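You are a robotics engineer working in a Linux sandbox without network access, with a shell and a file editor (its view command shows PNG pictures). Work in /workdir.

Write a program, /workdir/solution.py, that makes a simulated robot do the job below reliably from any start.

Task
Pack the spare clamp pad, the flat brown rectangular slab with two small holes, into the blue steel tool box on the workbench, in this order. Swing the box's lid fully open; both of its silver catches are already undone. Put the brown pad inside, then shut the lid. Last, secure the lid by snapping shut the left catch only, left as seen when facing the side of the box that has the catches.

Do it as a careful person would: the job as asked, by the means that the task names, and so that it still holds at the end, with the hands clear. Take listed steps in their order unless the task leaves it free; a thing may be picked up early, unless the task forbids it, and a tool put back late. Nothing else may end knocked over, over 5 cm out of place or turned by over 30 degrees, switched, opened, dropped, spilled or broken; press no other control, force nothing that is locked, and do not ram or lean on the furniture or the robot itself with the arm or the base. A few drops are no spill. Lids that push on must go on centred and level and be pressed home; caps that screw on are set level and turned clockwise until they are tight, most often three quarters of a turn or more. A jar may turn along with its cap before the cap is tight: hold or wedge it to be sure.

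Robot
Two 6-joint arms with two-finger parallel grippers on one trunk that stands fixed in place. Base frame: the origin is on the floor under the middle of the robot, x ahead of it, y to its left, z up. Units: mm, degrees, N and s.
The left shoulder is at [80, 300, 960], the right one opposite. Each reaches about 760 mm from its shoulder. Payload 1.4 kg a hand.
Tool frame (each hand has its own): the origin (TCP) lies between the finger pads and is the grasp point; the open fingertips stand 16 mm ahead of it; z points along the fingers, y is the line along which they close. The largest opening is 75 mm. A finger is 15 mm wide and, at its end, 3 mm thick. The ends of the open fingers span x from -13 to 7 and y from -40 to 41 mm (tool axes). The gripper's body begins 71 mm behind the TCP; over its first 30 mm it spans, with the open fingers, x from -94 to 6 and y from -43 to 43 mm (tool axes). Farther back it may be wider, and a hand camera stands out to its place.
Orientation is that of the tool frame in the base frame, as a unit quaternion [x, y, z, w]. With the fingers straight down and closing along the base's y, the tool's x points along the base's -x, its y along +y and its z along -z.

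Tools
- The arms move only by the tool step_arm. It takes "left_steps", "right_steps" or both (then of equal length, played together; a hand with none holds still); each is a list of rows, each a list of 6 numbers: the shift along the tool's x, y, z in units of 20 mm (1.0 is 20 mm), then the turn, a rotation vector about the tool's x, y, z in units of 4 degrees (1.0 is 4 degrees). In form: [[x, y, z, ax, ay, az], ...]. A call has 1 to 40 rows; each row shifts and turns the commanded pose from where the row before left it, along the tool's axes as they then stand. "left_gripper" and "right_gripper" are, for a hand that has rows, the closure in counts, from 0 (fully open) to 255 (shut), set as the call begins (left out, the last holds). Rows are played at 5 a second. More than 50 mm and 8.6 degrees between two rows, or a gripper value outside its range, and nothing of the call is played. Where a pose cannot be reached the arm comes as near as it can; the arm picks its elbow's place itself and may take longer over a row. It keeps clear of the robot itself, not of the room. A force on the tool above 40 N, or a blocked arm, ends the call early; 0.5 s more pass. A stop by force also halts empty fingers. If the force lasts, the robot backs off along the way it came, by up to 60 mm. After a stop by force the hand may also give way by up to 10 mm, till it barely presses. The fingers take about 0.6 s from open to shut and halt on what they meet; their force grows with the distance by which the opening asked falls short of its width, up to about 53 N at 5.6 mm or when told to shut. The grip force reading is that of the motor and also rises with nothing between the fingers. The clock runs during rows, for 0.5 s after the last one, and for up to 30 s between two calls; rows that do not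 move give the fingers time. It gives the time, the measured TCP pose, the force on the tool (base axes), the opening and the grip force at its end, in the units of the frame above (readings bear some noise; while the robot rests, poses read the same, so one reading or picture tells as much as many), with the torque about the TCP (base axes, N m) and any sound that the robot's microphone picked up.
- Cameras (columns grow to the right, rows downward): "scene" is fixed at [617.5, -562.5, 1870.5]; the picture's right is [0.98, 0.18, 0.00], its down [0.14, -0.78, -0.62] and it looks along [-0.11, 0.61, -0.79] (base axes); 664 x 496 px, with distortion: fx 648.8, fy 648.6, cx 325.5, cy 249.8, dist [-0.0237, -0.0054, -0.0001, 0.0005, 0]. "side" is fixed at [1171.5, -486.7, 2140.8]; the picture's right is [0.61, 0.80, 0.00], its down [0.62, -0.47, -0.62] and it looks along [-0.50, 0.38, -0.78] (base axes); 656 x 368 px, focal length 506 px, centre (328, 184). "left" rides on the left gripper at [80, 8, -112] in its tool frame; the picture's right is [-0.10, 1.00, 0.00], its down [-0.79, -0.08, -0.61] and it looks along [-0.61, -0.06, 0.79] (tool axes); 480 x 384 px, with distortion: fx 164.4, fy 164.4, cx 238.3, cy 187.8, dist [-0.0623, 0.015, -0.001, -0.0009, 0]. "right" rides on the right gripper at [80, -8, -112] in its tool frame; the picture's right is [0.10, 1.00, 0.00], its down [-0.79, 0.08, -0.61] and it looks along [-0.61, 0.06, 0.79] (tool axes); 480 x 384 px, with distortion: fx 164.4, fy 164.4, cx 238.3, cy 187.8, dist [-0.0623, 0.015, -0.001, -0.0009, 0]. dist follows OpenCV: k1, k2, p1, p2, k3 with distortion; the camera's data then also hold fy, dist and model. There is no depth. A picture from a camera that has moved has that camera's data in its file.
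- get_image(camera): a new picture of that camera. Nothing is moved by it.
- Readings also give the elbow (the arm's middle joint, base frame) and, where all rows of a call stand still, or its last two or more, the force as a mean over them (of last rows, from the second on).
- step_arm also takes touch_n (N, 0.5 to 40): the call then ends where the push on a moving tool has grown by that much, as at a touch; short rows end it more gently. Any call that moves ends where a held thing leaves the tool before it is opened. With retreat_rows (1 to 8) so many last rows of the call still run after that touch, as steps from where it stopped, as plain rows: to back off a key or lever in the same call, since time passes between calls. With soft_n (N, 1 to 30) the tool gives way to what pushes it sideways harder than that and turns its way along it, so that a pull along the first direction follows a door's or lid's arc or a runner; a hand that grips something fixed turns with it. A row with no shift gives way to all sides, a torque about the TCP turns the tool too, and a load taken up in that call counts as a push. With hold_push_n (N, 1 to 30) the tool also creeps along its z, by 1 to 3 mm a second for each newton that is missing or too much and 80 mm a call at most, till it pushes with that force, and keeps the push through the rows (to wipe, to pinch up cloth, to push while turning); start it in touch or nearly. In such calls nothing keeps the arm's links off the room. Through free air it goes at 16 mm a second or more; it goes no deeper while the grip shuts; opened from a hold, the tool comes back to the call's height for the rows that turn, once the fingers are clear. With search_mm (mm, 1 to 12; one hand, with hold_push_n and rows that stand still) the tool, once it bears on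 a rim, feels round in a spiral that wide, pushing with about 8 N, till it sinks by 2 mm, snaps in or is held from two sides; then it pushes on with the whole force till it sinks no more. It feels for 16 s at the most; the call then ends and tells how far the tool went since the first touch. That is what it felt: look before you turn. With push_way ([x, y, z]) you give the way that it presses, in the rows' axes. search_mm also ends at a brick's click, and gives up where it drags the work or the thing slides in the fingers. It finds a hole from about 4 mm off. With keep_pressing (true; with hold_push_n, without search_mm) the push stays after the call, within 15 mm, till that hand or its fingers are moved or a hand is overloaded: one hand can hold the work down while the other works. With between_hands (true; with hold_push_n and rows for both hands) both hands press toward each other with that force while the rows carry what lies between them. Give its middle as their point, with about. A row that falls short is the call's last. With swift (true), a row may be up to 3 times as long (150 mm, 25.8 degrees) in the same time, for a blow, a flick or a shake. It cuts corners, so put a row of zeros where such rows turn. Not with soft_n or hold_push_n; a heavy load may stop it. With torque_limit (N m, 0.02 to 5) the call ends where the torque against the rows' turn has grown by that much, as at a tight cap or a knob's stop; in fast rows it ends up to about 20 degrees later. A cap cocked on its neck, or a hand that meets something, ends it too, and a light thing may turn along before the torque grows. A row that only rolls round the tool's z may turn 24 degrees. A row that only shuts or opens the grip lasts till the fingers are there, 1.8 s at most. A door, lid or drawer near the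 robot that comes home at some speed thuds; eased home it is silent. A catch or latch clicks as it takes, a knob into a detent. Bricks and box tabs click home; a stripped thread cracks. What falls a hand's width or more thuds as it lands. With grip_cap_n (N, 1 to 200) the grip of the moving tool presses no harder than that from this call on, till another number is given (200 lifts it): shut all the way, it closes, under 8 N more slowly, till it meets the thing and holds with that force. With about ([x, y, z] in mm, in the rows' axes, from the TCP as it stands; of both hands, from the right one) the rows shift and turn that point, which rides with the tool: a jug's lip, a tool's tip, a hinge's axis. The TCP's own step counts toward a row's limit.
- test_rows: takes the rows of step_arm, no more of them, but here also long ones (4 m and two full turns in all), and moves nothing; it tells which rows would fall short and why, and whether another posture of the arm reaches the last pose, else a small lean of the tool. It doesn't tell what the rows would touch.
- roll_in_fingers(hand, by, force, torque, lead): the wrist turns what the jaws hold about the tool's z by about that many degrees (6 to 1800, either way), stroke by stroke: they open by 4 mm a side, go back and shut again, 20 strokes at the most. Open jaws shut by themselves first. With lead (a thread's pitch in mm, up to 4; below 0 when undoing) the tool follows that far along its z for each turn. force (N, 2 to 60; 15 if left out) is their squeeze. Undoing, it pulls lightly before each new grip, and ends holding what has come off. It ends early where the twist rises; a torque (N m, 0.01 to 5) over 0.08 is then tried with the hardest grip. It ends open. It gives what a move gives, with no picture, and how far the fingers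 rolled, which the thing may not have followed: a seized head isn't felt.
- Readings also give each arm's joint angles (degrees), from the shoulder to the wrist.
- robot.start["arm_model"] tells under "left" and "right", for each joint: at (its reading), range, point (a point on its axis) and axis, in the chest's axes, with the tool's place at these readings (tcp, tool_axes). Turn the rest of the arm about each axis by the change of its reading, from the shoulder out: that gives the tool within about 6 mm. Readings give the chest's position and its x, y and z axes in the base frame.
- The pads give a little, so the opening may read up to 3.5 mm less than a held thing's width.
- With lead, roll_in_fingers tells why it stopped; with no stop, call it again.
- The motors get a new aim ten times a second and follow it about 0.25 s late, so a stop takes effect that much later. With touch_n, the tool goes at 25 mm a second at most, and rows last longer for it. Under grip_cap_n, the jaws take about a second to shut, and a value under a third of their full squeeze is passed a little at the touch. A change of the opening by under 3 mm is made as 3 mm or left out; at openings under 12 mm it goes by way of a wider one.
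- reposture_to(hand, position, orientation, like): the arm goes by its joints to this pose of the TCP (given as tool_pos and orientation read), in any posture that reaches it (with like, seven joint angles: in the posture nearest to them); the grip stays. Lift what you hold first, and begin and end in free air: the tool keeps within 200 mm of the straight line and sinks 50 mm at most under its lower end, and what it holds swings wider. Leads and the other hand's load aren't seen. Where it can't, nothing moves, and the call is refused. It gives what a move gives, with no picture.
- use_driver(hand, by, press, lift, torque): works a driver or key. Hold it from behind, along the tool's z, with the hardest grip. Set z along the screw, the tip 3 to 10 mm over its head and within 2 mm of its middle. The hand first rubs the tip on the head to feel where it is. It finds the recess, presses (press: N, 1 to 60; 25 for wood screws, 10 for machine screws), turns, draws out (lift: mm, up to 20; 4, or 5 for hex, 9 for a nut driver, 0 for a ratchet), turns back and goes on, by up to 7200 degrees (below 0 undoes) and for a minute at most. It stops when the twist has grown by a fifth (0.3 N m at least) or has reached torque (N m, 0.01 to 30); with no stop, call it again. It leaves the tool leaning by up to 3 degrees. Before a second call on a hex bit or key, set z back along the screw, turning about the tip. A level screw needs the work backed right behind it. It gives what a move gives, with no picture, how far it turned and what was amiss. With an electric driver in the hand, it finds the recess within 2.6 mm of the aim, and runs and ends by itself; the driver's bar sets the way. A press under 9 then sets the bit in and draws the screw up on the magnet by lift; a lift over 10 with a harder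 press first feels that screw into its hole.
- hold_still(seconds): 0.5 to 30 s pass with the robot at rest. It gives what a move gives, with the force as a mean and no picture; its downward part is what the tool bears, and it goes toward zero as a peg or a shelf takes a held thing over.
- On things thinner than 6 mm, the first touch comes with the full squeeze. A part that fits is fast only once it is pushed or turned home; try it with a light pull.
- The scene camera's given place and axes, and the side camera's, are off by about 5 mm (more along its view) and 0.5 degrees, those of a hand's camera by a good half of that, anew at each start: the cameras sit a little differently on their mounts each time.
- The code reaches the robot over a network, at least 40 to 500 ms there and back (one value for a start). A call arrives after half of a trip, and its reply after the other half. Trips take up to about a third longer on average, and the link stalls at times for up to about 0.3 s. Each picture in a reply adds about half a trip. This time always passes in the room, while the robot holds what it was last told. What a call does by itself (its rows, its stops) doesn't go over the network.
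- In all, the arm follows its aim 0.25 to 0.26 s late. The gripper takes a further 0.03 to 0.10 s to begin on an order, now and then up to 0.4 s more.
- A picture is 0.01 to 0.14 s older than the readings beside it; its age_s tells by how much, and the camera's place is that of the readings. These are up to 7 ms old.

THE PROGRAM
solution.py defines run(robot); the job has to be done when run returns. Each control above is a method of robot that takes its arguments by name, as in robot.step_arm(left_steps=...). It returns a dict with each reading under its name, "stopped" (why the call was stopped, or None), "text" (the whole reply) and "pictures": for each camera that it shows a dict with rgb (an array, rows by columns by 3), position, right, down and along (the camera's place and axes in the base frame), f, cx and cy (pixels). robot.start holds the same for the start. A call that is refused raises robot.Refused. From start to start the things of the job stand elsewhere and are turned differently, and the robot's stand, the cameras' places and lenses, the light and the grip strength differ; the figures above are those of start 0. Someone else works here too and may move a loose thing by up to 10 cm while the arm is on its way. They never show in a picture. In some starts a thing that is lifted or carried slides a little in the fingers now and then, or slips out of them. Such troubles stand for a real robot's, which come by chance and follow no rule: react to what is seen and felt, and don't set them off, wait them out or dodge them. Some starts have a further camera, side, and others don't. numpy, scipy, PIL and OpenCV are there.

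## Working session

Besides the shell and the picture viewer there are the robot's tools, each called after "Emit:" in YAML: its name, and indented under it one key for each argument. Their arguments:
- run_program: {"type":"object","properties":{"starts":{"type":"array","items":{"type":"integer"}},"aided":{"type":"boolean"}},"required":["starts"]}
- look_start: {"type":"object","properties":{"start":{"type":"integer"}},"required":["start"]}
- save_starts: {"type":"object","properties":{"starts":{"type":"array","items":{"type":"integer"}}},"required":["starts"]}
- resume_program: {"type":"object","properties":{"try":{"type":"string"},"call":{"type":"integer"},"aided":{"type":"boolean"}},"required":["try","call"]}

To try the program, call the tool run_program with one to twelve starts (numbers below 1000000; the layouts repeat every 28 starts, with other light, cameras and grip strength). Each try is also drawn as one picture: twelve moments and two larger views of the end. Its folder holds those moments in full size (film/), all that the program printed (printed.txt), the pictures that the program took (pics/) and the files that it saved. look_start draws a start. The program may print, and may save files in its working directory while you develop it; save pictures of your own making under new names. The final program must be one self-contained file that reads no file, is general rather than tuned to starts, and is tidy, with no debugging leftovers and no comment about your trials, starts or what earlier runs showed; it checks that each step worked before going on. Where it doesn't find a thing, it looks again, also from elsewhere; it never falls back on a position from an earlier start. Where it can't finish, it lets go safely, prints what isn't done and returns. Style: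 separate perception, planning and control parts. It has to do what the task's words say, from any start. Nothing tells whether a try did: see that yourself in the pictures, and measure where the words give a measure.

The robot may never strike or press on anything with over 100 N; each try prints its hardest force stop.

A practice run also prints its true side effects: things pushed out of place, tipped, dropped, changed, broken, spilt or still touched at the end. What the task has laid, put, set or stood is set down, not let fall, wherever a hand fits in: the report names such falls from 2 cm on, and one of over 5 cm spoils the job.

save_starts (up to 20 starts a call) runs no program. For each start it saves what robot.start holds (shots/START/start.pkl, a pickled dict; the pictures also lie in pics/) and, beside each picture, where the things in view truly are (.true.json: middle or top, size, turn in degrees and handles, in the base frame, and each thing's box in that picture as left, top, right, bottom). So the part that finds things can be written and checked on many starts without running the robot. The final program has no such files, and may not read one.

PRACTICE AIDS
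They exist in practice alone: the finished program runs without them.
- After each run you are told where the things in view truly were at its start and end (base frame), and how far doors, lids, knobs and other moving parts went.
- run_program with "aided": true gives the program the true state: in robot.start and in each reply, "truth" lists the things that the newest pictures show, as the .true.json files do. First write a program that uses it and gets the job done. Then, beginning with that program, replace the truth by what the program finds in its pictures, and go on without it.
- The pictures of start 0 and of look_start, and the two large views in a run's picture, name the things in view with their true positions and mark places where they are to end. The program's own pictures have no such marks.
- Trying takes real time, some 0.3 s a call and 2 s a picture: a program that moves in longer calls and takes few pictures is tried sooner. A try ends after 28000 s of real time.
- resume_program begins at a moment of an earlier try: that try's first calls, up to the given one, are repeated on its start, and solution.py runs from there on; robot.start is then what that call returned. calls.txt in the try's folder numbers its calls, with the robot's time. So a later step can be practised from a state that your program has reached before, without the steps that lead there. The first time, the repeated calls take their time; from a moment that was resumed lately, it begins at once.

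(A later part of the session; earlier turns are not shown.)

View /workdir/runs/030_start868006/film.png

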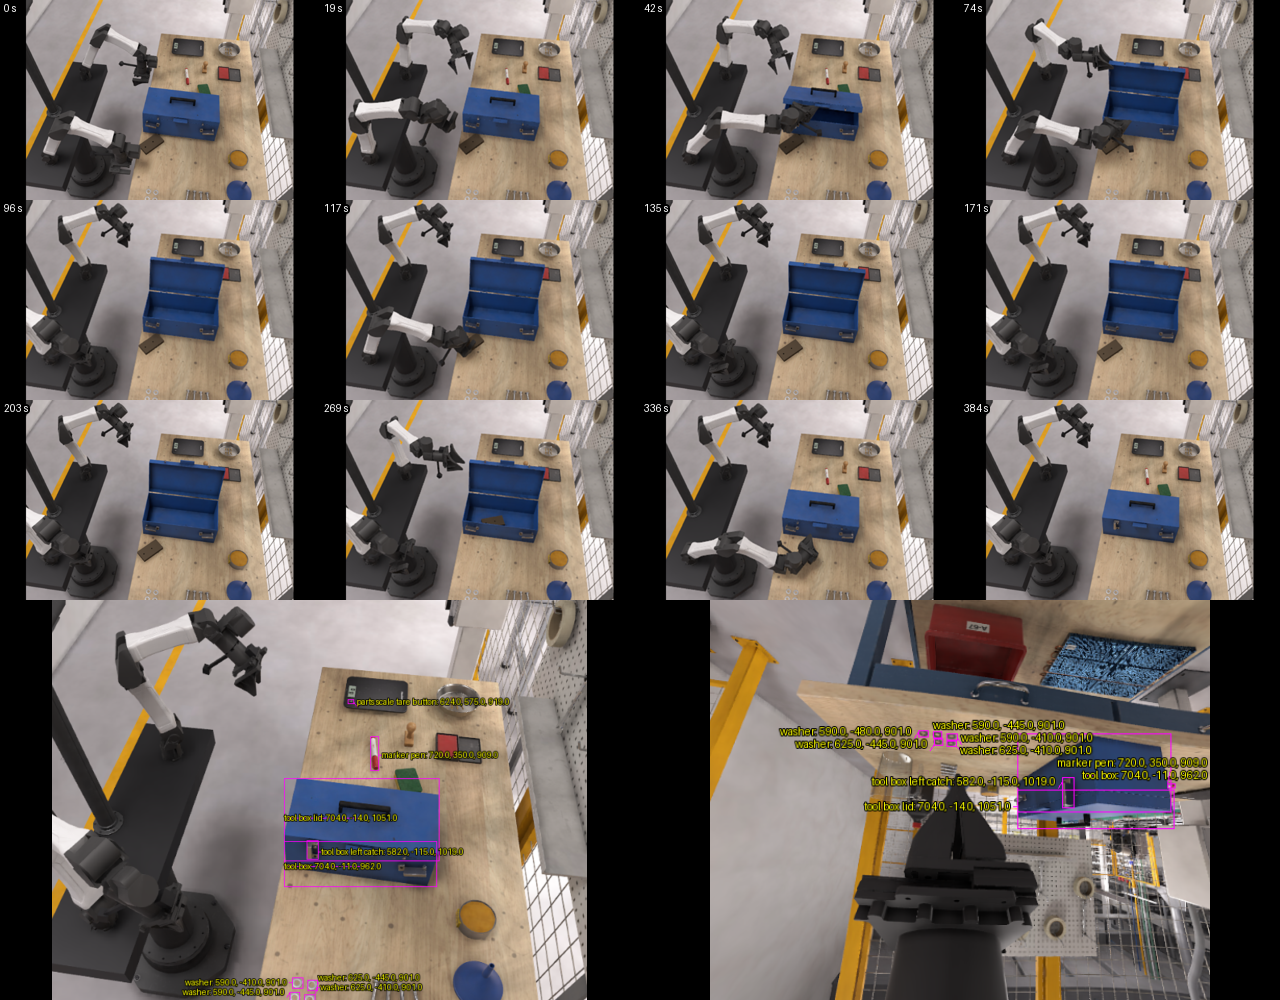

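Emit:
run_program:
  starts: [896007,896008,896010,896011,896012,896013,896014,896015,896016,896017,896018,896020]

```text
start 896007: the program ran to its end; ended at 287 s after 124 calls; force stops 0; side effects: none; picture: runs/031_start896007/film.png
truly, at the start (base frame, mm): tool box lid middle [655.0, 38.0, 1051.0], turned to -0.0 degrees (shut 0.0, open 100.0); spare clamp pad middle [587.0, -255.0, 909.0], turned -9.0 degrees; tool box middle [655.0, 41.0, 962.0], turned 0.0 degrees; tool box left catch middle [514.0, -65.0, 984.0], turned to 80.0 degrees (shut 0.0, open 80.0); washer middle [540.0, -360.0, 901.0], turned -90.0 degrees; washer middle [540.0, -395.0, 901.0], turned -90.0 degrees; washer middle [575.0, -360.0, 901.0], turned -90.0 degrees; washer middle [540.0, -430.0, 901.0], turned -90.0 degrees; washer middle [575.0, -395.0, 901.0], turned -90.0 degrees; right workbench drawer middle [648.0, -249.0, 778.0], slid to 0.0 (shut 0.0, open 415.0); marker pen middle [670.0, 400.0, 909.0], turned -82.0 degrees; left workbench drawer middle [648.0, 409.0, 778.0], slid to 0.0 (shut 0.0, open 415.0); bolt middle [720.0, -360.0, 909.0], turned -98.0 degrees; bolt middle [752.0, -360.0, 909.0], turned -92.0 degrees; parts scale tare button middle [574.0, 625.0, 919.0], slid to -0.0 (shut 0.0, open 2.0); sponge middle [780.0, 280.0, 916.0]
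truly, at the end (base frame, mm): tool box lid middle [655.0, 38.0, 1051.0], turned to -0.0 degrees (shut 0.0, open 100.0); spare clamp pad middle [626.0, 34.0, 912.0], turned 20.0 degrees; tool box middle [655.0, 42.0, 962.0], turned 0.0 degrees; tool box left catch middle [535.0, -65.0, 1019.0], turned to 0.0 degrees (shut 0.0, open 80.0); washer middle [540.0, -395.0, 901.0], turned -90.0 degrees; washer middle [540.0, -430.0, 901.0], turned -90.0 degrees; washer middle [540.0, -360.0, 901.0], turned -90.0 degrees; washer middle [575.0, -395.0, 901.0], turned -90.0 degrees; washer middle [575.0, -360.0, 901.0], turned -90.0 degrees; marker pen middle [670.0, 400.0, 909.0], turned -82.0 degrees; measuring jug middle [700.0, -520.0, 972.0], turned 110.0 degrees; bolt middle [720.0, -360.0, 909.0], turned -98.0 degrees; left workbench drawer middle [648.0, 409.0, 778.0], slid to 0.0 (shut 0.0, open 415.0)
truly, parts that move: tool box lid turns from 0 (shut) to 100 (open) degrees: -0 at the start, -0 to 100 on the way, -0 at the end; tool box left catch turns from 0 (shut) to 80 (open) degrees: 80 at the start, -0 to 80 on the way, 0 at the end; right workbench drawer slides from 0 (shut) to 415 (open) mm: 0 at the start, 0 to 0 on the way, 0 at the end; left workbench drawer slides from 0 (shut) to 415 (open) mm: 0 at the start, 0 to 0 on the way, 0 at the end; parts scale tare button slides from 0 (shut) to 2 (open) mm: -0 at the start, -0 to -0 on the way, -0 at the end; tool box right catch turns from 0 (shut) to 80 (open) degrees: 80 at the start, 80 to 80 on the way, 80 at the end
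Done.

start 896008: the program ran to its end; ended at 324 s after 134 calls; force stops 0; side effects: none; picture: runs/031_start896008/film.png
truly, at the start (base frame, mm): tool box lid middle [655.0, 138.0, 1051.0], turned to -0.0 degrees (shut 0.0, open 100.0); spare clamp pad middle [608.0, -66.0, 909.0], turned -159.0 degrees; tool box middle [655.0, 141.0, 962.0], turned 0.0 degrees; tool box left catch middle [514.0, 35.0, 984.0], turned to 80.0 degrees (shut 0.0, open 80.0); washer middle [540.0, -295.0, 901.0], turned -90.0 degrees; washer middle [540.0, -330.0, 901.0], turned -90.0 degrees; washer middle [540.0, -260.0, 901.0], turned -90.0 degrees; washer middle [575.0, -295.0, 901.0], turned -90.0 degrees; washer middle [575.0, -260.0, 901.0], turned -90.0 degrees; right workbench drawer middle [648.0, -149.0, 778.0], slid to 0.0 (shut 0.0, open 415.0); bolt middle [720.0, -260.0, 909.0], turned -98.0 degrees; measuring jug middle [700.0, -420.0, 972.0], turned 110.0 degrees; bolt middle [752.0, -260.0, 909.0], turned -92.0 degrees; bolt middle [784.0, -260.0, 909.0], turned -86.0 degrees; left workbench drawer middle [648.0, 509.0, 778.0], slid to 0.0 (shut 0.0, open 415.0); marker pen middle [670.0, 500.0, 909.0], turned -82.0 degrees
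truly, at the end (base frame, mm): tool box lid middle [655.0, 138.0, 1051.0], turned to -0.0 degrees (shut 0.0, open 100.0); spare clamp pad middle [640.0, 136.0, 912.0], turned 159.0 degrees; tool box middle [655.0, 142.0, 962.0], turned 0.0 degrees; tool box left catch middle [535.0, 35.0, 1019.0], turned to 0.0 degrees (shut 0.0, open 80.0); washer middle [540.0, -330.0, 901.0], turned -90.0 degrees; washer middle [540.0, -295.0, 901.0], turned -90.0 degrees; washer middle [540.0, -260.0, 901.0], turned -90.0 degrees; washer middle [575.0, -295.0, 901.0], turned -90.0 degrees; washer middle [575.0, -260.0, 901.0], turned -90.0 degrees; measuring jug middle [700.0, -420.0, 972.0], turned 110.0 degrees; marker pen middle [670.0, 500.0, 909.0], turned -82.0 degrees
truly, parts that move: tool box lid turns from 0 (shut) to 100 (open) degrees: -0 at the start, -0 to 100 on the way, -0 at the end; tool box left catch turns from 0 (shut) to 80 (open) degrees: 80 at the start, -0 to 80 on the way, 0 at the end; right workbench drawer slides from 0 (shut) to 415 (open) mm: 0 at the start, 0 to 0 on the way, 0 at the end; left workbench drawer slides from 0 (shut) to 415 (open) mm: 0 at the start, 0 to 0 on the way, 0 at the end; parts scale tare button slides from 0 (shut) to 2 (open) mm: -0 at the start, -0 to -0 on the way, -0 at the end; tool box right catch turns from 0 (shut) to 80 (open) degrees: 80 at the start, 80 to 80 on the way, 80 at the end
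Done.

start 896010: the program ran to its end; ended at 323 s after 128 calls; force stops 0; side effects: none; picture: runs/031_start896010/film.png
truly, at the start (base frame, mm): tool box lid middle [605.0, 88.0, 1051.0], turned to -0.0 degrees (shut 0.0, open 100.0); spare clamp pad middle [520.0, -228.0, 909.0], turned 118.0 degrees; tool box middle [605.0, 91.0, 962.0], turned 0.0 degrees; tool box left catch middle [464.0, -15.0, 984.0], turned to 80.0 degrees (shut 0.0, open 80.0); washer middle [490.0, -310.0, 901.0], turned -90.0 degrees; washer middle [490.0, -345.0, 901.0], turned -90.0 degrees; washer middle [490.0, -380.0, 901.0], turned -90.0 degrees; washer middle [525.0, -310.0, 901.0], turned -90.0 degrees; washer middle [525.0, -345.0, 901.0], turned -90.0 degrees; right workbench drawer middle [598.0, -199.0, 778.0], slid to 0.0 (shut 0.0, open 415.0); marker pen middle [620.0, 450.0, 909.0], turned -82.0 degrees; left workbench drawer middle [598.0, 459.0, 778.0], slid to 0.0 (shut 0.0, open 415.0); bolt middle [670.0, -310.0, 909.0], turned -98.0 degrees; bolt middle [702.0, -310.0, 909.0], turned -92.0 degrees; measuring jug middle [650.0, -470.0, 972.0], turned 110.0 degrees; sponge middle [730.0, 330.0, 916.0]
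truly, at the end (base frame, mm): tool box lid middle [605.0, 88.0, 1051.0], turned to -0.0 degrees (shut 0.0, open 100.0); spare clamp pad middle [597.0, 106.0, 912.0], turned -156.0 degrees; tool box middle [605.0, 92.0, 962.0], turned 0.0 degrees; tool box left catch middle [485.0, -15.0, 1019.0], turned to 0.0 degrees (shut 0.0, open 80.0); washer middle [490.0, -380.0, 901.0], turned -90.0 degrees; washer middle [490.0, -345.0, 901.0], turned -90.0 degrees; washer middle [490.0, -310.0, 901.0], turned -90.0 degrees; washer middle [525.0, -345.0, 901.0], turned -90.0 degrees; washer middle [525.0, -310.0, 901.0], turned -90.0 degrees; marker pen middle [620.0, 450.0, 909.0], turned -82.0 degrees; measuring jug middle [650.0, -470.0, 972.0], turned 110.0 degrees; bolt middle [670.0, -310.0, 909.0], turned -98.0 degrees; left workbench drawer middle [598.0, 459.0, 778.0], slid to 0.0 (shut 0.0, open 415.0); bolt middle [702.0, -310.0, 909.0], turned -92.0 degrees; sponge middle [730.0, 330.0, 916.0]
truly, parts that move: tool box lid turns from 0 (shut) to 100 (open) degrees: -0 at the start, -0 to 100 on the way, -0 at the end; tool box left catch turns from 0 (shut) to 80 (open) degrees: 80 at the start, -0 to 80 on the way, 0 at the end; right workbench drawer slides from 0 (shut) to 415 (open) mm: 0 at the start, 0 to 0 on the way, 0 at the end; left workbench drawer slides from 0 (shut) to 415 (open) mm: 0 at the start, 0 to 0 on the way, 0 at the end; parts scale tare button slides from 0 (shut) to 2 (open) mm: -0 at the start, -0 to -0 on the way, -0 at the end; tool box right catch turns from 0 (shut) to 80 (open) degrees: 80 at the start, 80 to 80 on the way, 80 at the end
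Done.

start 896011: the program ran to its end; ended at 301 s after 118 calls; force stops 0; side effects: none; picture: runs/031_start896011/film.png
truly, at the start (base frame, mm): tool box lid middle [655.0, 38.0, 1051.0], turned to -0.0 degrees (shut 0.0, open 100.0); spare clamp pad middle [613.0, -180.0, 909.0], turned -109.0 degrees; tool box middle [655.0, 41.0, 962.0], turned 0.0 degrees; tool box left catch middle [514.0, -65.0, 984.0], turned to 80.0 degrees (shut 0.0, open 80.0); washer middle [540.0, -360.0, 901.0], turned -90.0 degrees; washer middle [540.0, -395.0, 901.0], turned -90.0 degrees; washer middle [575.0, -360.0, 901.0], turned -90.0 degrees; washer middle [540.0, -430.0, 901.0], turned -90.0 degrees; washer middle [575.0, -395.0, 901.0], turned -90.0 degrees; right workbench drawer middle [648.0, -249.0, 778.0], slid to 0.0 (shut 0.0, open 415.0); marker pen middle [670.0, 400.0, 909.0], turned -82.0 degrees; left workbench drawer middle [648.0, 409.0, 778.0], slid to 0.0 (shut 0.0, open 415.0); bolt middle [720.0, -360.0, 909.0], turned -98.0 degrees; bolt middle [752.0, -360.0, 909.0], turned -92.0 degrees; parts scale tare button middle [574.0, 625.0, 919.0], slid to -0.0 (shut 0.0, open 2.0); sponge middle [780.0, 280.0, 916.0]
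truly, at the end (base frame, mm): tool box lid middle [655.0, 38.0, 1051.0], turned to -0.0 degrees (shut 0.0, open 100.0); spare clamp pad middle [641.0, 45.0, 912.0], turned -159.0 degrees; tool box middle [655.0, 41.0, 962.0], turned 0.0 degrees; tool box left catch middle [535.0, -65.0, 1019.0], turned to 0.0 degrees (shut 0.0, open 80.0); washer middle [540.0, -395.0, 901.0], turned -90.0 degrees; washer middle [540.0, -430.0, 901.0], turned -90.0 degrees; washer middle [540.0, -360.0, 901.0], turned -90.0 degrees; washer middle [575.0, -395.0, 901.0], turned -90.0 degrees; washer middle [575.0, -360.0, 901.0], turned -90.0 degrees; parts scale tare button middle [574.0, 625.0, 919.0], slid to -0.0 (shut 0.0, open 2.0); marker pen middle [670.0, 400.0, 909.0], turned -82.0 degrees; measuring jug middle [700.0, -520.0, 972.0], turned 110.0 degrees; bolt middle [720.0, -360.0, 909.0], turned -98.0 degrees
truly, parts that move: tool box lid turns from 0 (shut) to 100 (open) degrees: -0 at the start, -0 to 100 on the way, -0 at the end; tool box left catch turns from 0 (shut) to 80 (open) degrees: 80 at the start, -0 to 80 on the way, 0 at the end; right workbench drawer slides from 0 (shut) to 415 (open) mm: 0 at the start, 0 to 0 on the way, 0 at the end; left workbench drawer slides from 0 (shut) to 415 (open) mm: 0 at the start, 0 to 0 on the way, 0 at the end; parts scale tare button slides from 0 (shut) to 2 (open) mm: -0 at the start, -0 to -0 on the way, -0 at the end; tool box right catch turns from 0 (shut) to 80 (open) degrees: 80 at the start, 80 to 80 on the way, 80 at the end
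Done.

start 896012: the program ran to its end; ended at 280 s after 120 calls; force stops 0; side effects: none; picture: runs/031_start896012/film.png
truly, at the start (base frame, mm): tool box lid middle [605.0, 88.0, 1051.0], turned to -0.0 degrees (shut 0.0, open 100.0); spare clamp pad middle [540.0, -194.0, 909.0], turned 88.0 degrees; tool box middle [605.0, 91.0, 962.0], turned 0.0 degrees; tool box left catch middle [464.0, -15.0, 984.0], turned to 80.0 degrees (shut 0.0, open 80.0); washer middle [490.0, -310.0, 901.0], turned -90.0 degrees; washer middle [490.0, -345.0, 901.0], turned -90.0 degrees; washer middle [490.0, -380.0, 901.0], turned -90.0 degrees; washer middle [525.0, -310.0, 901.0], turned -90.0 degrees; washer middle [525.0, -345.0, 901.0], turned -90.0 degrees; right workbench drawer middle [598.0, -199.0, 778.0], slid to 0.0 (shut 0.0, open 415.0); marker pen middle [620.0, 450.0, 909.0], turned -82.0 degrees; left workbench drawer middle [598.0, 459.0, 778.0], slid to 0.0 (shut 0.0, open 415.0); bolt middle [670.0, -310.0, 909.0], turned -98.0 degrees; bolt middle [702.0, -310.0, 909.0], turned -92.0 degrees; measuring jug middle [650.0, -470.0, 972.0], turned 110.0 degrees; sponge middle [730.0, 330.0, 916.0]
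truly, at the end (base frame, mm): tool box lid middle [605.0, 88.0, 1051.0], turned to -0.0 degrees (shut 0.0, open 100.0); spare clamp pad middle [585.0, 107.0, 912.0], turned 27.0 degrees; tool box middle [605.0, 92.0, 962.0], turned 0.0 degrees; tool box left catch middle [485.0, -15.0, 1019.0], turned to 0.0 degrees (shut 0.0, open 80.0); washer middle [490.0, -380.0, 901.0], turned -90.0 degrees; washer middle [490.0, -345.0, 901.0], turned -90.0 degrees; washer middle [490.0, -310.0, 901.0], turned -90.0 degrees; washer middle [525.0, -345.0, 901.0], turned -90.0 degrees; washer middle [525.0, -310.0, 901.0], turned -90.0 degrees; measuring jug middle [650.0, -470.0, 972.0], turned 110.0 degrees; marker pen middle [620.0, 450.0, 909.0], turned -82.0 degrees; parts scale tare button middle [524.0, 675.0, 919.0], slid to -0.0 (shut 0.0, open 2.0); bolt middle [670.0, -310.0, 909.0], turned -98.0 degrees; bolt middle [702.0, -310.0, 909.0], turned -92.0 degrees; left workbench drawer middle [598.0, 459.0, 778.0], slid to 0.0 (shut 0.0, open 415.0); sponge middle [730.0, 330.0, 916.0]
truly, parts that move: tool box lid turns from 0 (shut) to 100 (open) degrees: -0 at the start, -0 to 100 on the way, -0 at the end; tool box left catch turns from 0 (shut) to 80 (open) degrees: 80 at the start, -0 to 80 on the way, 0 at the end; right workbench drawer slides from 0 (shut) to 415 (open) mm: 0 at the start, 0 to 0 on the way, 0 at the end; left workbench drawer slides from 0 (shut) to 415 (open) mm: 0 at the start, 0 to 0 on the way, 0 at the end; parts scale tare button slides from 0 (shut) to 2 (open) mm: -0 at the start, -0 to -0 on the way, -0 at the end; tool box right catch turns from 0 (shut) to 80 (open) degrees: 80 at the start, 80 to 80 on the way, 80 at the end
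Done.

start 896013: the program ran to its end; ended at 321 s after 134 calls; force stops 0; side effects: none; picture: runs/031_start896013/film.png
truly, at the start (base frame, mm): tool box lid middle [655.0, 138.0, 1051.0], turned to -0.0 degrees (shut 0.0, open 100.0); spare clamp pad middle [606.0, -76.0, 909.0], turned 6.0 degrees; tool box middle [655.0, 141.0, 962.0], turned 0.0 degrees; tool box left catch middle [514.0, 35.0, 984.0], turned to 80.0 degrees (shut 0.0, open 80.0); washer middle [540.0, -295.0, 901.0], turned -90.0 degrees; washer middle [575.0, -295.0, 901.0], turned -90.0 degrees; right workbench drawer middle [648.0, -149.0, 778.0], slid to 0.0 (shut 0.0, open 415.0); bolt middle [720.0, -260.0, 909.0], turned -98.0 degrees; measuring jug middle [700.0, -420.0, 972.0], turned 110.0 degrees; bolt middle [752.0, -260.0, 909.0], turned -92.0 degrees; bolt middle [784.0, -260.0, 909.0], turned -86.0 degrees; left workbench drawer middle [648.0, 509.0, 778.0], slid to 0.0 (shut 0.0, open 415.0); marker pen middle [670.0, 500.0, 909.0], turned -82.0 degrees; bolt middle [816.0, -260.0, 909.0], turned -80.0 degrees
truly, at the end (base frame, mm): tool box lid middle [655.0, 138.0, 1051.0], turned to -0.0 degrees (shut 0.0, open 100.0); spare clamp pad middle [665.0, 144.0, 912.0], turned -5.0 degrees; tool box middle [655.0, 142.0, 962.0], turned 0.0 degrees; tool box left catch middle [535.0, 35.0, 1019.0], turned to 0.0 degrees (shut 0.0, open 80.0); washer middle [540.0, -330.0, 901.0], turned -90.0 degrees; washer middle [540.0, -295.0, 901.0], turned -90.0 degrees; washer middle [540.0, -260.0, 901.0], turned -90.0 degrees; washer middle [575.0, -295.0, 901.0], turned -90.0 degrees; washer middle [575.0, -260.0, 901.0], turned -90.0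 degrees; measuring jug middle [700.0, -420.0, 972.0], turned 110.0 degrees; marker pen middle [670.0, 500.0, 909.0], turned -82.0 degrees; parts scale tare button middle [574.0, 725.0, 919.0], slid to -0.0 (shut 0.0, open 2.0)
truly, parts that move: tool box lid turns from 0 (shut) to 100 (open) degrees: -0 at the start, -0 to 100 on the way, -0 at the end; tool box left catch turns from 0 (shut) to 80 (open) degrees: 80 at the start, -0 to 80 on the way, 0 at the end; right workbench drawer slides from 0 (shut) to 415 (open) mm: 0 at the start, 0 to 0 on the way, 0 at the end; left workbench drawer slides from 0 (shut) to 415 (open) mm: 0 at the start, 0 to 0 on the way, 0 at the end; parts scale tare button slides from 0 (shut) to 2 (open) mm: -0 at the start, -0 to -0 on the way, -0 at the end; tool box right catch turns from 0 (shut) to 80 (open) degrees: 80 at the start, 80 to 80 on the way, 80 at the end
Done.

start 896014: the program ran to its end; ended at 281 s after 123 calls; force stops 0; side effects: none; picture: runs/031_start896014/film.png
truly, at the start (base frame, mm): tool box lid middle [605.0, 88.0, 1051.0], turned to -0.0 degrees (shut 0.0, open 100.0); spare clamp pad middle [479.0, -203.0, 909.0], turned -124.0 degrees; tool box middle [605.0, 91.0, 962.0], turned 0.0 degrees; tool box left catch middle [464.0, -15.0, 984.0], turned to 80.0 degrees (shut 0.0, open 80.0); washer middle [490.0, -310.0, 901.0], turned -90.0 degrees; washer middle [490.0, -345.0, 901.0], turned -90.0 degrees; washer middle [490.0, -380.0, 901.0], turned -90.0 degrees; washer middle [525.0, -310.0, 901.0], turned -90.0 degrees; washer middle [525.0, -345.0, 901.0], turned -90.0 degrees; right workbench drawer middle [598.0, -199.0, 778.0], slid to 0.0 (shut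 0.0, open 415.0); marker pen middle [620.0, 450.0, 909.0], turned -82.0 degrees; left workbench drawer middle [598.0, 459.0, 778.0], slid to 0.0 (shut 0.0, open 415.0); bolt middle [670.0, -310.0, 909.0], turned -98.0 degrees; bolt middle [702.0, -310.0, 909.0], turned -92.0 degrees; measuring jug middle [650.0, -470.0, 972.0], turned 110.0 degrees; sponge middle [730.0, 330.0, 916.0]
truly, at the end (base frame, mm): tool box lid middle [605.0, 88.0, 1051.0], turned to -0.0 degrees (shut 0.0, open 100.0); spare clamp pad middle [580.0, 91.0, 912.0], turned -161.0 degrees; tool box middle [605.0, 92.0, 962.0], turned 0.0 degrees; tool box left catch middle [485.0, -15.0, 1019.0], turned to 0.0 degrees (shut 0.0, open 80.0); washer middle [490.0, -380.0, 901.0], turned -90.0 degrees; washer middle [490.0, -345.0, 901.0], turned -90.0 degrees; washer middle [490.0, -310.0, 901.0], turned -90.0 degrees; washer middle [525.0, -345.0, 901.0], turned -90.0 degrees; washer middle [525.0, -310.0, 901.0], turned -90.0 degrees; marker pen middle [620.0, 450.0, 909.0], turned -82.0 degrees; measuring jug middle [650.0, -470.0, 972.0], turned 110.0 degrees; bolt middle [670.0, -310.0, 909.0], turned -98.0 degrees; left workbench drawer middle [598.0, 459.0, 778.0], slid to 0.0 (shut 0.0, open 415.0); bolt middle [702.0, -310.0, 909.0], turned -92.0 degrees; sponge middle [730.0, 330.0, 916.0]
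truly, parts that move: tool box lid turns from 0 (shut) to 100 (open) degrees: -0 at the start, -0 to 100 on the way, -0 at the end; tool box left catch turns from 0 (shut) to 80 (open) degrees: 80 at the start, -0 to 80 on the way, 0 at the end; right workbench drawer slides from 0 (shut) to 415 (open) mm: 0 at the start, 0 to 0 on the way, 0 at the end; left workbench drawer slides from 0 (shut) to 415 (open) mm: 0 at the start, 0 to 0 on the way, 0 at the end; parts scale tare button slides from 0 (shut) to 2 (open) mm: -0 at the start, -0 to -0 on the way, -0 at the end; tool box right catch turns from 0 (shut) to 80 (open) degrees: 80 at the start, 80 to 80 on the way, 80 at the end
Done.

start 896015: the program ran to its end; ended at 297 s after 119 calls; force stops 0; side effects: none; picture: runs/031_start896015/film.png
truly, at the start (base frame, mm): tool box lid middle [655.0, 38.0, 1051.0], turned to -0.0 degrees (shut 0.0, open 100.0); spare clamp pad middle [614.0, -207.0, 909.0], turned -151.0 degrees; tool box middle [655.0, 41.0, 962.0], turned 0.0 degrees; tool box left catch middle [514.0, -65.0, 984.0], turned to 80.0 degrees (shut 0.0, open 80.0); washer middle [540.0, -360.0, 901.0], turned -90.0 degrees; washer middle [540.0, -395.0, 901.0], turned -90.0 degrees; washer middle [575.0, -360.0, 901.0], turned -90.0 degrees; washer middle [540.0, -430.0, 901.0], turned -90.0 degrees; washer middle [575.0, -395.0, 901.0], turned -90.0 degrees; right workbench drawer middle [648.0, -249.0, 778.0], slid to 0.0 (shut 0.0, open 415.0); marker pen middle [670.0, 400.0, 909.0], turned -82.0 degrees; left workbench drawer middle [648.0, 409.0, 778.0], slid to 0.0 (shut 0.0, open 415.0); bolt middle [720.0, -360.0, 909.0], turned -98.0 degrees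; bolt middle [752.0, -360.0, 909.0], turned -92.0 degrees; parts scale tare button middle [574.0, 625.0, 919.0], slid to -0.0 (shut 0.0, open 2.0); sponge middle [780.0, 280.0, 916.0]
truly, at the end (base frame, mm): tool box lid middle [655.0, 38.0, 1051.0], turned to -0.0 degrees (shut 0.0, open 100.0); spare clamp pad middle [616.0, 57.0, 912.0], turned -150.0 degrees; tool box middle [655.0, 42.0, 962.0], turned 0.0 degrees; tool box left catch middle [535.0, -65.0, 1019.0], turned to 0.0 degrees (shut 0.0, open 80.0); washer middle [540.0, -395.0, 901.0], turned -90.0 degrees; washer middle [540.0, -430.0, 901.0], turned -90.0 degrees; washer middle [540.0, -360.0, 901.0], turned -90.0 degrees; washer middle [575.0, -395.0, 901.0], turned -90.0 degrees; washer middle [575.0, -360.0, 901.0], turned -90.0 degrees; parts scale tare button middle [574.0, 625.0, 919.0], slid to -0.0 (shut 0.0, open 2.0); marker pen middle [670.0, 400.0, 909.0], turned -82.0 degrees; measuring jug middle [700.0, -520.0, 972.0], turned 110.0 degrees; bolt middle [720.0, -360.0, 909.0], turned -98.0 degrees; left workbench drawer middle [648.0, 409.0, 778.0], slid to 0.0 (shut 0.0, open 415.0)
truly, parts that move: tool box lid turns from 0 (shut) to 100 (open) degrees: -0 at the start, -0 to 100 on the way, -0 at the end; tool box left catch turns from 0 (shut) to 80 (open) degrees: 80 at the start, -0 to 80 on the way, 0 at the end; right workbench drawer slides from 0 (shut) to 415 (open) mm: 0 at the start, 0 to 0 on the way, 0 at the end; left workbench drawer slides from 0 (shut) to 415 (open) mm: 0 at the start, 0 to 0 on the way, 0 at the end; parts scale tare button slides from 0 (shut) to 2 (open) mm: -0 at the start, -0 to -0 on the way, -0 at the end; tool box right catch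 turns from 0 (shut) to 80 (open) degrees: 80 at the start, 80 to 80 on the way, 80 at the end
Done.

start 896016: the program ran to its end; ended at 291 s after 120 calls; force stops 0; side effects: none; picture: runs/031_start896016/film.png
truly, at the start (base frame, mm): tool box lid middle [605.0, 38.0, 1051.0], turned to -0.0 degrees (shut 0.0, open 100.0); spare clamp pad middle [458.0, -248.0, 909.0], turned 129.0 degrees; tool box middle [605.0, 41.0, 962.0], turned 0.0 degrees; tool box left catch middle [464.0, -65.0, 984.0], turned to 80.0 degrees (shut 0.0, open 80.0); washer middle [490.0, -360.0, 901.0], turned -90.0 degrees; washer middle [490.0, -395.0, 901.0], turned -90.0 degrees; washer middle [490.0, -430.0, 901.0], turned -90.0 degrees; washer middle [525.0, -360.0, 901.0], turned -90.0 degrees; washer middle [525.0, -395.0, 901.0], turned -90.0 degrees; right workbench drawer middle [598.0, -249.0, 778.0], slid to 0.0 (shut 0.0, open 415.0); left workbench drawer middle [598.0, 409.0, 778.0], slid to 0.0 (shut 0.0, open 415.0); marker pen middle [620.0, 400.0, 909.0], turned -82.0 degrees; bolt middle [670.0, -360.0, 909.0], turned -98.0 degrees; parts scale tare button middle [524.0, 625.0, 919.0], slid to -0.0 (shut 0.0, open 2.0); bolt middle [702.0, -360.0, 909.0], turned -92.0 degrees; measuring jug middle [650.0, -520.0, 972.0], turned 110.0 degrees
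truly, at the end (base frame, mm): tool box lid middle [605.0, 38.0, 1051.0], turned to -0.0 degrees (shut 0.0, open 100.0); spare clamp pad middle [601.0, 51.0, 912.0], turned -160.0 degrees; tool box middle [605.0, 42.0, 962.0], turned 0.0 degrees; tool box left catch middle [485.0, -65.0, 1019.0], turned to 0.0 degrees (shut 0.0, open 80.0); washer middle [490.0, -395.0, 901.0], turned -90.0 degrees; washer middle [490.0, -430.0, 901.0], turned -90.0 degrees; washer middle [490.0, -360.0, 901.0], turned -90.0 degrees; washer middle [525.0, -395.0, 901.0], turned -90.0 degrees; washer middle [525.0, -360.0, 901.0], turned -90.0 degrees; marker pen middle [620.0, 400.0, 909.0], turned -82.0 degrees; parts scale tare button middle [524.0, 625.0, 919.0], slid to -0.0 (shut 0.0, open 2.0); measuring jug middle [650.0, -520.0, 972.0], turned 110.0 degrees; bolt middle [670.0, -360.0, 909.0], turned -98.0 degrees; left workbench drawer middle [598.0, 409.0, 778.0], slid to 0.0 (shut 0.0, open 415.0); bolt middle [702.0, -360.0, 909.0], turned -92.0 degrees; parts scale middle [610.0, 680.0, 909.0], turned -90.0 degrees
truly, parts that move: tool box lid turns from 0 (shut) to 100 (open) degrees: -0 at the start, -0 to 100 on the way, -0 at the end; tool box left catch turns from 0 (shut) to 80 (open) degrees: 80 at the start, -0 to 80 on the way, 0 at the end; right workbench drawer slides from 0 (shut) to 415 (open) mm: 0 at the start, 0 to 0 on the way, 0 at the end; left workbench drawer slides from 0 (shut) to 415 (open) mm: 0 at the start, 0 to 0 on the way, 0 at the end; parts scale tare button slides from 0 (shut) to 2 (open) mm: -0 at the start, -0 to -0 on the way, -0 at the end; tool box right catch turns from 0 (shut) to 80 (open) degrees: 80 at the start, 80 to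 80 on the way, 80 at the end
Done.

start 896017: the program ran to its end; ended at 314 s after 141 calls; force stops 0; side effects: none; picture: runs/031_start896017/film.png
truly, at the start (base frame, mm): tool box lid middle [605.0, 88.0, 1051.0], turned to -0.0 degrees (shut 0.0, open 100.0); spare clamp pad middle [518.0, -171.0, 909.0], turned 110.0 degrees; tool box middle [605.0, 91.0, 962.0], turned 0.0 degrees; tool box left catch middle [464.0, -15.0, 984.0], turned to 80.0 degrees (shut 0.0, open 80.0); washer middle [490.0, -310.0, 901.0], turned -90.0 degrees; washer middle [490.0, -345.0, 901.0], turned -90.0 degrees; washer middle [490.0, -380.0, 901.0], turned -90.0 degrees; washer middle [525.0, -310.0, 901.0], turned -90.0 degrees; washer middle [525.0, -345.0, 901.0], turned -90.0 degrees; right workbench drawer middle [598.0, -199.0, 778.0], slid to 0.0 (shut 0.0, open 415.0); marker pen middle [620.0, 450.0, 909.0], turned -82.0 degrees; left workbench drawer middle [598.0, 459.0, 778.0], slid to 0.0 (shut 0.0, open 415.0); bolt middle [670.0, -310.0, 909.0], turned -98.0 degrees; bolt middle [702.0, -310.0, 909.0], turned -92.0 degrees; measuring jug middle [650.0, -470.0, 972.0], turned 110.0 degrees; bolt middle [734.0, -310.0, 909.0], turned -86.0 degrees
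truly, at the end (base frame, mm): tool box lid middle [605.0, 88.0, 1051.0], turned to -0.0 degrees (shut 0.0, open 100.0); spare clamp pad middle [556.0, 78.0, 912.0], turned -161.0 degrees; tool box middle [605.0, 92.0, 962.0], turned 0.0 degrees; tool box left catch middle [485.0, -15.0, 1019.0], turned to 0.0 degrees (shut 0.0, open 80.0); washer middle [490.0, -380.0, 901.0], turned -90.0 degrees; washer middle [490.0, -345.0, 901.0], turned -90.0 degrees; washer middle [490.0, -310.0, 901.0], turned -90.0 degrees; washer middle [525.0, -345.0, 901.0], turned -90.0 degrees; washer middle [525.0, -310.0, 901.0], turned -90.0 degrees; measuring jug middle [650.0, -470.0, 972.0], turned 110.0 degrees; marker pen middle [620.0, 450.0, 909.0], turned -82.0 degrees; bolt middle [670.0, -310.0, 909.0], turned -98.0 degrees; bolt middle [702.0, -310.0, 909.0], turned -92.0 degrees; left workbench drawer middle [598.0, 459.0, 778.0], slid to 0.0 (shut 0.0, open 415.0); bolt middle [734.0, -310.0, 909.0], turned -86.0 degrees; right workbench drawer middle [598.0, -199.0, 778.0], slid to 0.0 (shut 0.0, open 415.0)
truly, parts that move: tool box lid turns from 0 (shut) to 100 (open) degrees: -0 at the start, -0 to 100 on the way, -0 at the end; tool box left catch turns from 0 (shut) to 80 (open) degrees: 80 at the start, -0 to 80 on the way, 0 at the end; right workbench drawer slides from 0 (shut) to 415 (open) mm: 0 at the start, 0 to 0 on the way, 0 at the end; left workbench drawer slides from 0 (shut) to 415 (open) mm: 0 at the start, 0 to 0 on the way, 0 at the end; parts scale tare button slides from 0 (shut) to 2 (open) mm: -0 at the start, -0 to -0 on the way, -0 at the end; tool box right catch turns from 0 (shut) to 80 (open) degrees: 80 at the start, 80 to 80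 on the way, 80 at the end
Setback: the pad has slipped out of the fingers
Done.

start 896018: the program ran to its end; ended at 316 s after 137 calls; force stops 0; side effects: none; picture: runs/031_start896018/film.png
truly, at the start (base frame, mm): tool box lid middle [655.0, 138.0, 1051.0], turned to -0.0 degrees (shut 0.0, open 100.0); spare clamp pad middle [562.0, -209.0, 909.0], turned -4.0 degrees; tool box middle [655.0, 141.0, 962.0], turned 0.0 degrees; tool box left catch middle [514.0, 35.0, 984.0], turned to 80.0 degrees (shut 0.0, open 80.0); washer middle [540.0, -295.0, 901.0], turned -90.0 degrees; washer middle [540.0, -330.0, 901.0], turned -90.0 degrees; washer middle [540.0, -260.0, 901.0], turned -90.0 degrees; washer middle [575.0, -295.0, 901.0], turned -90.0 degrees; washer middle [575.0, -260.0, 901.0], turned -90.0 degrees; right workbench drawer middle [648.0, -149.0, 778.0], slid to 0.0 (shut 0.0, open 415.0); bolt middle [720.0, -260.0, 909.0], turned -98.0 degrees; measuring jug middle [700.0, -420.0, 972.0], turned 110.0 degrees; bolt middle [752.0, -260.0, 909.0], turned -92.0 degrees; bolt middle [784.0, -260.0, 909.0], turned -86.0 degrees; left workbench drawer middle [648.0, 509.0, 778.0], slid to 0.0 (shut 0.0, open 415.0); marker pen middle [670.0, 500.0, 909.0], turned -82.0 degrees
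truly, at the end (base frame, mm): tool box lid middle [655.0, 138.0, 1051.0], turned to -0.0 degrees (shut 0.0, open 100.0); spare clamp pad middle [678.0, 137.0, 912.0], turned 0.0 degrees; tool box middle [655.0, 142.0, 962.0], turned 0.0 degrees; tool box left catch middle [535.0, 35.0, 1019.0], turned to 0.0 degrees (shut 0.0, open 80.0); washer middle [540.0, -330.0, 901.0], turned -90.0 degrees; washer middle [540.0, -295.0, 901.0], turned -90.0 degrees; washer middle [540.0, -260.0, 901.0], turned -90.0 degrees; washer middle [575.0, -295.0, 901.0], turned -90.0 degrees; washer middle [575.0, -260.0, 901.0], turned -90.0 degrees; measuring jug middle [700.0, -420.0, 972.0], turned 110.0 degrees; marker pen middle [670.0, 500.0, 909.0], turned -82.0 degrees
truly, parts that move: tool box lid turns from 0 (shut) to 100 (open) degrees: -0 at the start, -0 to 100 on the way, -0 at the end; tool box left catch turns from 0 (shut) to 80 (open) degrees: 80 at the start, -0 to 80 on the way, 0 at the end; right workbench drawer slides from 0 (shut) to 415 (open) mm: 0 at the start, 0 to 0 on the way, 0 at the end; left workbench drawer slides from 0 (shut) to 415 (open) mm: 0 at the start, 0 to 0 on the way, 0 at the end; parts scale tare button slides from 0 (shut) to 2 (open) mm: -0 at the start, -0 to -0 on the way, -0 at the end; tool box right catch turns from 0 (shut) to 80 (open) degrees: 80 at the start, 80 to 80 on the way, 80 at the end
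Done.

start 896020: the program ran to its end; ended at 288 s after 121 calls; force stops 0; side effects: none; picture: runs/031_start896020/film.png
truly, at the start (base frame, mm): tool box lid middle [605.0, 38.0, 1051.0], turned to -0.0 degrees (shut 0.0, open 100.0); spare clamp pad middle [466.0, -232.0, 909.0], turned 139.0 degrees; tool box middle [605.0, 41.0, 962.0], turned 0.0 degrees; tool box left catch middle [464.0, -65.0, 984.0], turned to 80.0 degrees (shut 0.0, open 80.0); washer middle [490.0, -360.0, 901.0], turned -90.0 degrees; washer middle [490.0, -395.0, 901.0], turned -90.0 degrees; washer middle [490.0, -430.0, 901.0], turned -90.0 degrees; washer middle [525.0, -360.0, 901.0], turned -90.0 degrees; washer middle [525.0, -395.0, 901.0], turned -90.0 degrees; right workbench drawer middle [598.0, -249.0, 778.0], slid to 0.0 (shut 0.0, open 415.0); left workbench drawer middle [598.0, 409.0, 778.0], slid to 0.0 (shut 0.0, open 415.0); marker pen middle [620.0, 400.0, 909.0], turned -82.0 degrees; bolt middle [670.0, -360.0, 909.0], turned -98.0 degrees; parts scale tare button middle [524.0, 625.0, 919.0], slid to -0.0 (shut 0.0, open 2.0); bolt middle [702.0, -360.0, 909.0], turned -92.0 degrees; measuring jug middle [650.0, -520.0, 972.0], turned 110.0 degrees
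truly, at the end (base frame, mm): tool box lid middle [605.0, 38.0, 1051.0], turned to -0.0 degrees (shut 0.0, open 100.0); spare clamp pad middle [608.0, 49.0, 912.0], turned -161.0 degrees; tool box middle [605.0, 41.0, 962.0], turned 0.0 degrees; tool box left catch middle [485.0, -65.0, 1019.0], turned to -0.0 degrees (shut 0.0, open 80.0); washer middle [490.0, -395.0, 901.0], turned -90.0 degrees; washer middle [490.0, -430.0, 901.0], turned -90.0 degrees; washer middle [490.0, -360.0, 901.0], turned -90.0 degrees; washer middle [525.0, -395.0, 901.0], turned -90.0 degrees; washer middle [525.0, -360.0, 901.0], turned -90.0 degrees; marker pen middle [620.0, 400.0, 909.0], turned -82.0 degrees; parts scale tare button middle [524.0, 625.0, 919.0], slid to -0.0 (shut 0.0, open 2.0); measuring jug middle [650.0, -520.0, 972.0], turned 110.0 degrees; bolt middle [670.0, -360.0, 909.0], turned -98.0 degrees; bolt middle [702.0, -360.0, 909.0], turned -92.0 degrees; left workbench drawer middle [598.0, 409.0, 778.0], slid to 0.0 (shut 0.0, open 415.0); parts scale middle [610.0, 680.0, 909.0], turned -90.0 degrees
truly, parts that move: tool box lid turns from 0 (shut) to 100 (open) degrees: -0 at the start, -0 to 100 on the way, -0 at the end; tool box left catch turns from 0 (shut) to 80 (open) degrees: 80 at the start, -0 to 80 on the way, -0 at the end; right workbench drawer slides from 0 (shut) to 415 (open) mm: 0 at the start, 0 to 0 on the way, 0 at the end; left workbench drawer slides from 0 (shut) to 415 (open) mm: 0 at the start, 0 to 0 on the way, 0 at the end; parts scale tare button slides from 0 (shut) to 2 (open) mm: -0 at the start, -0 to -0 on the way, -0 at the end; tool box right catch turns from 0 (shut) to 80 (open) degrees: 80 at the start, 80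 to 80 on the way, 80 at the end
Done.
```

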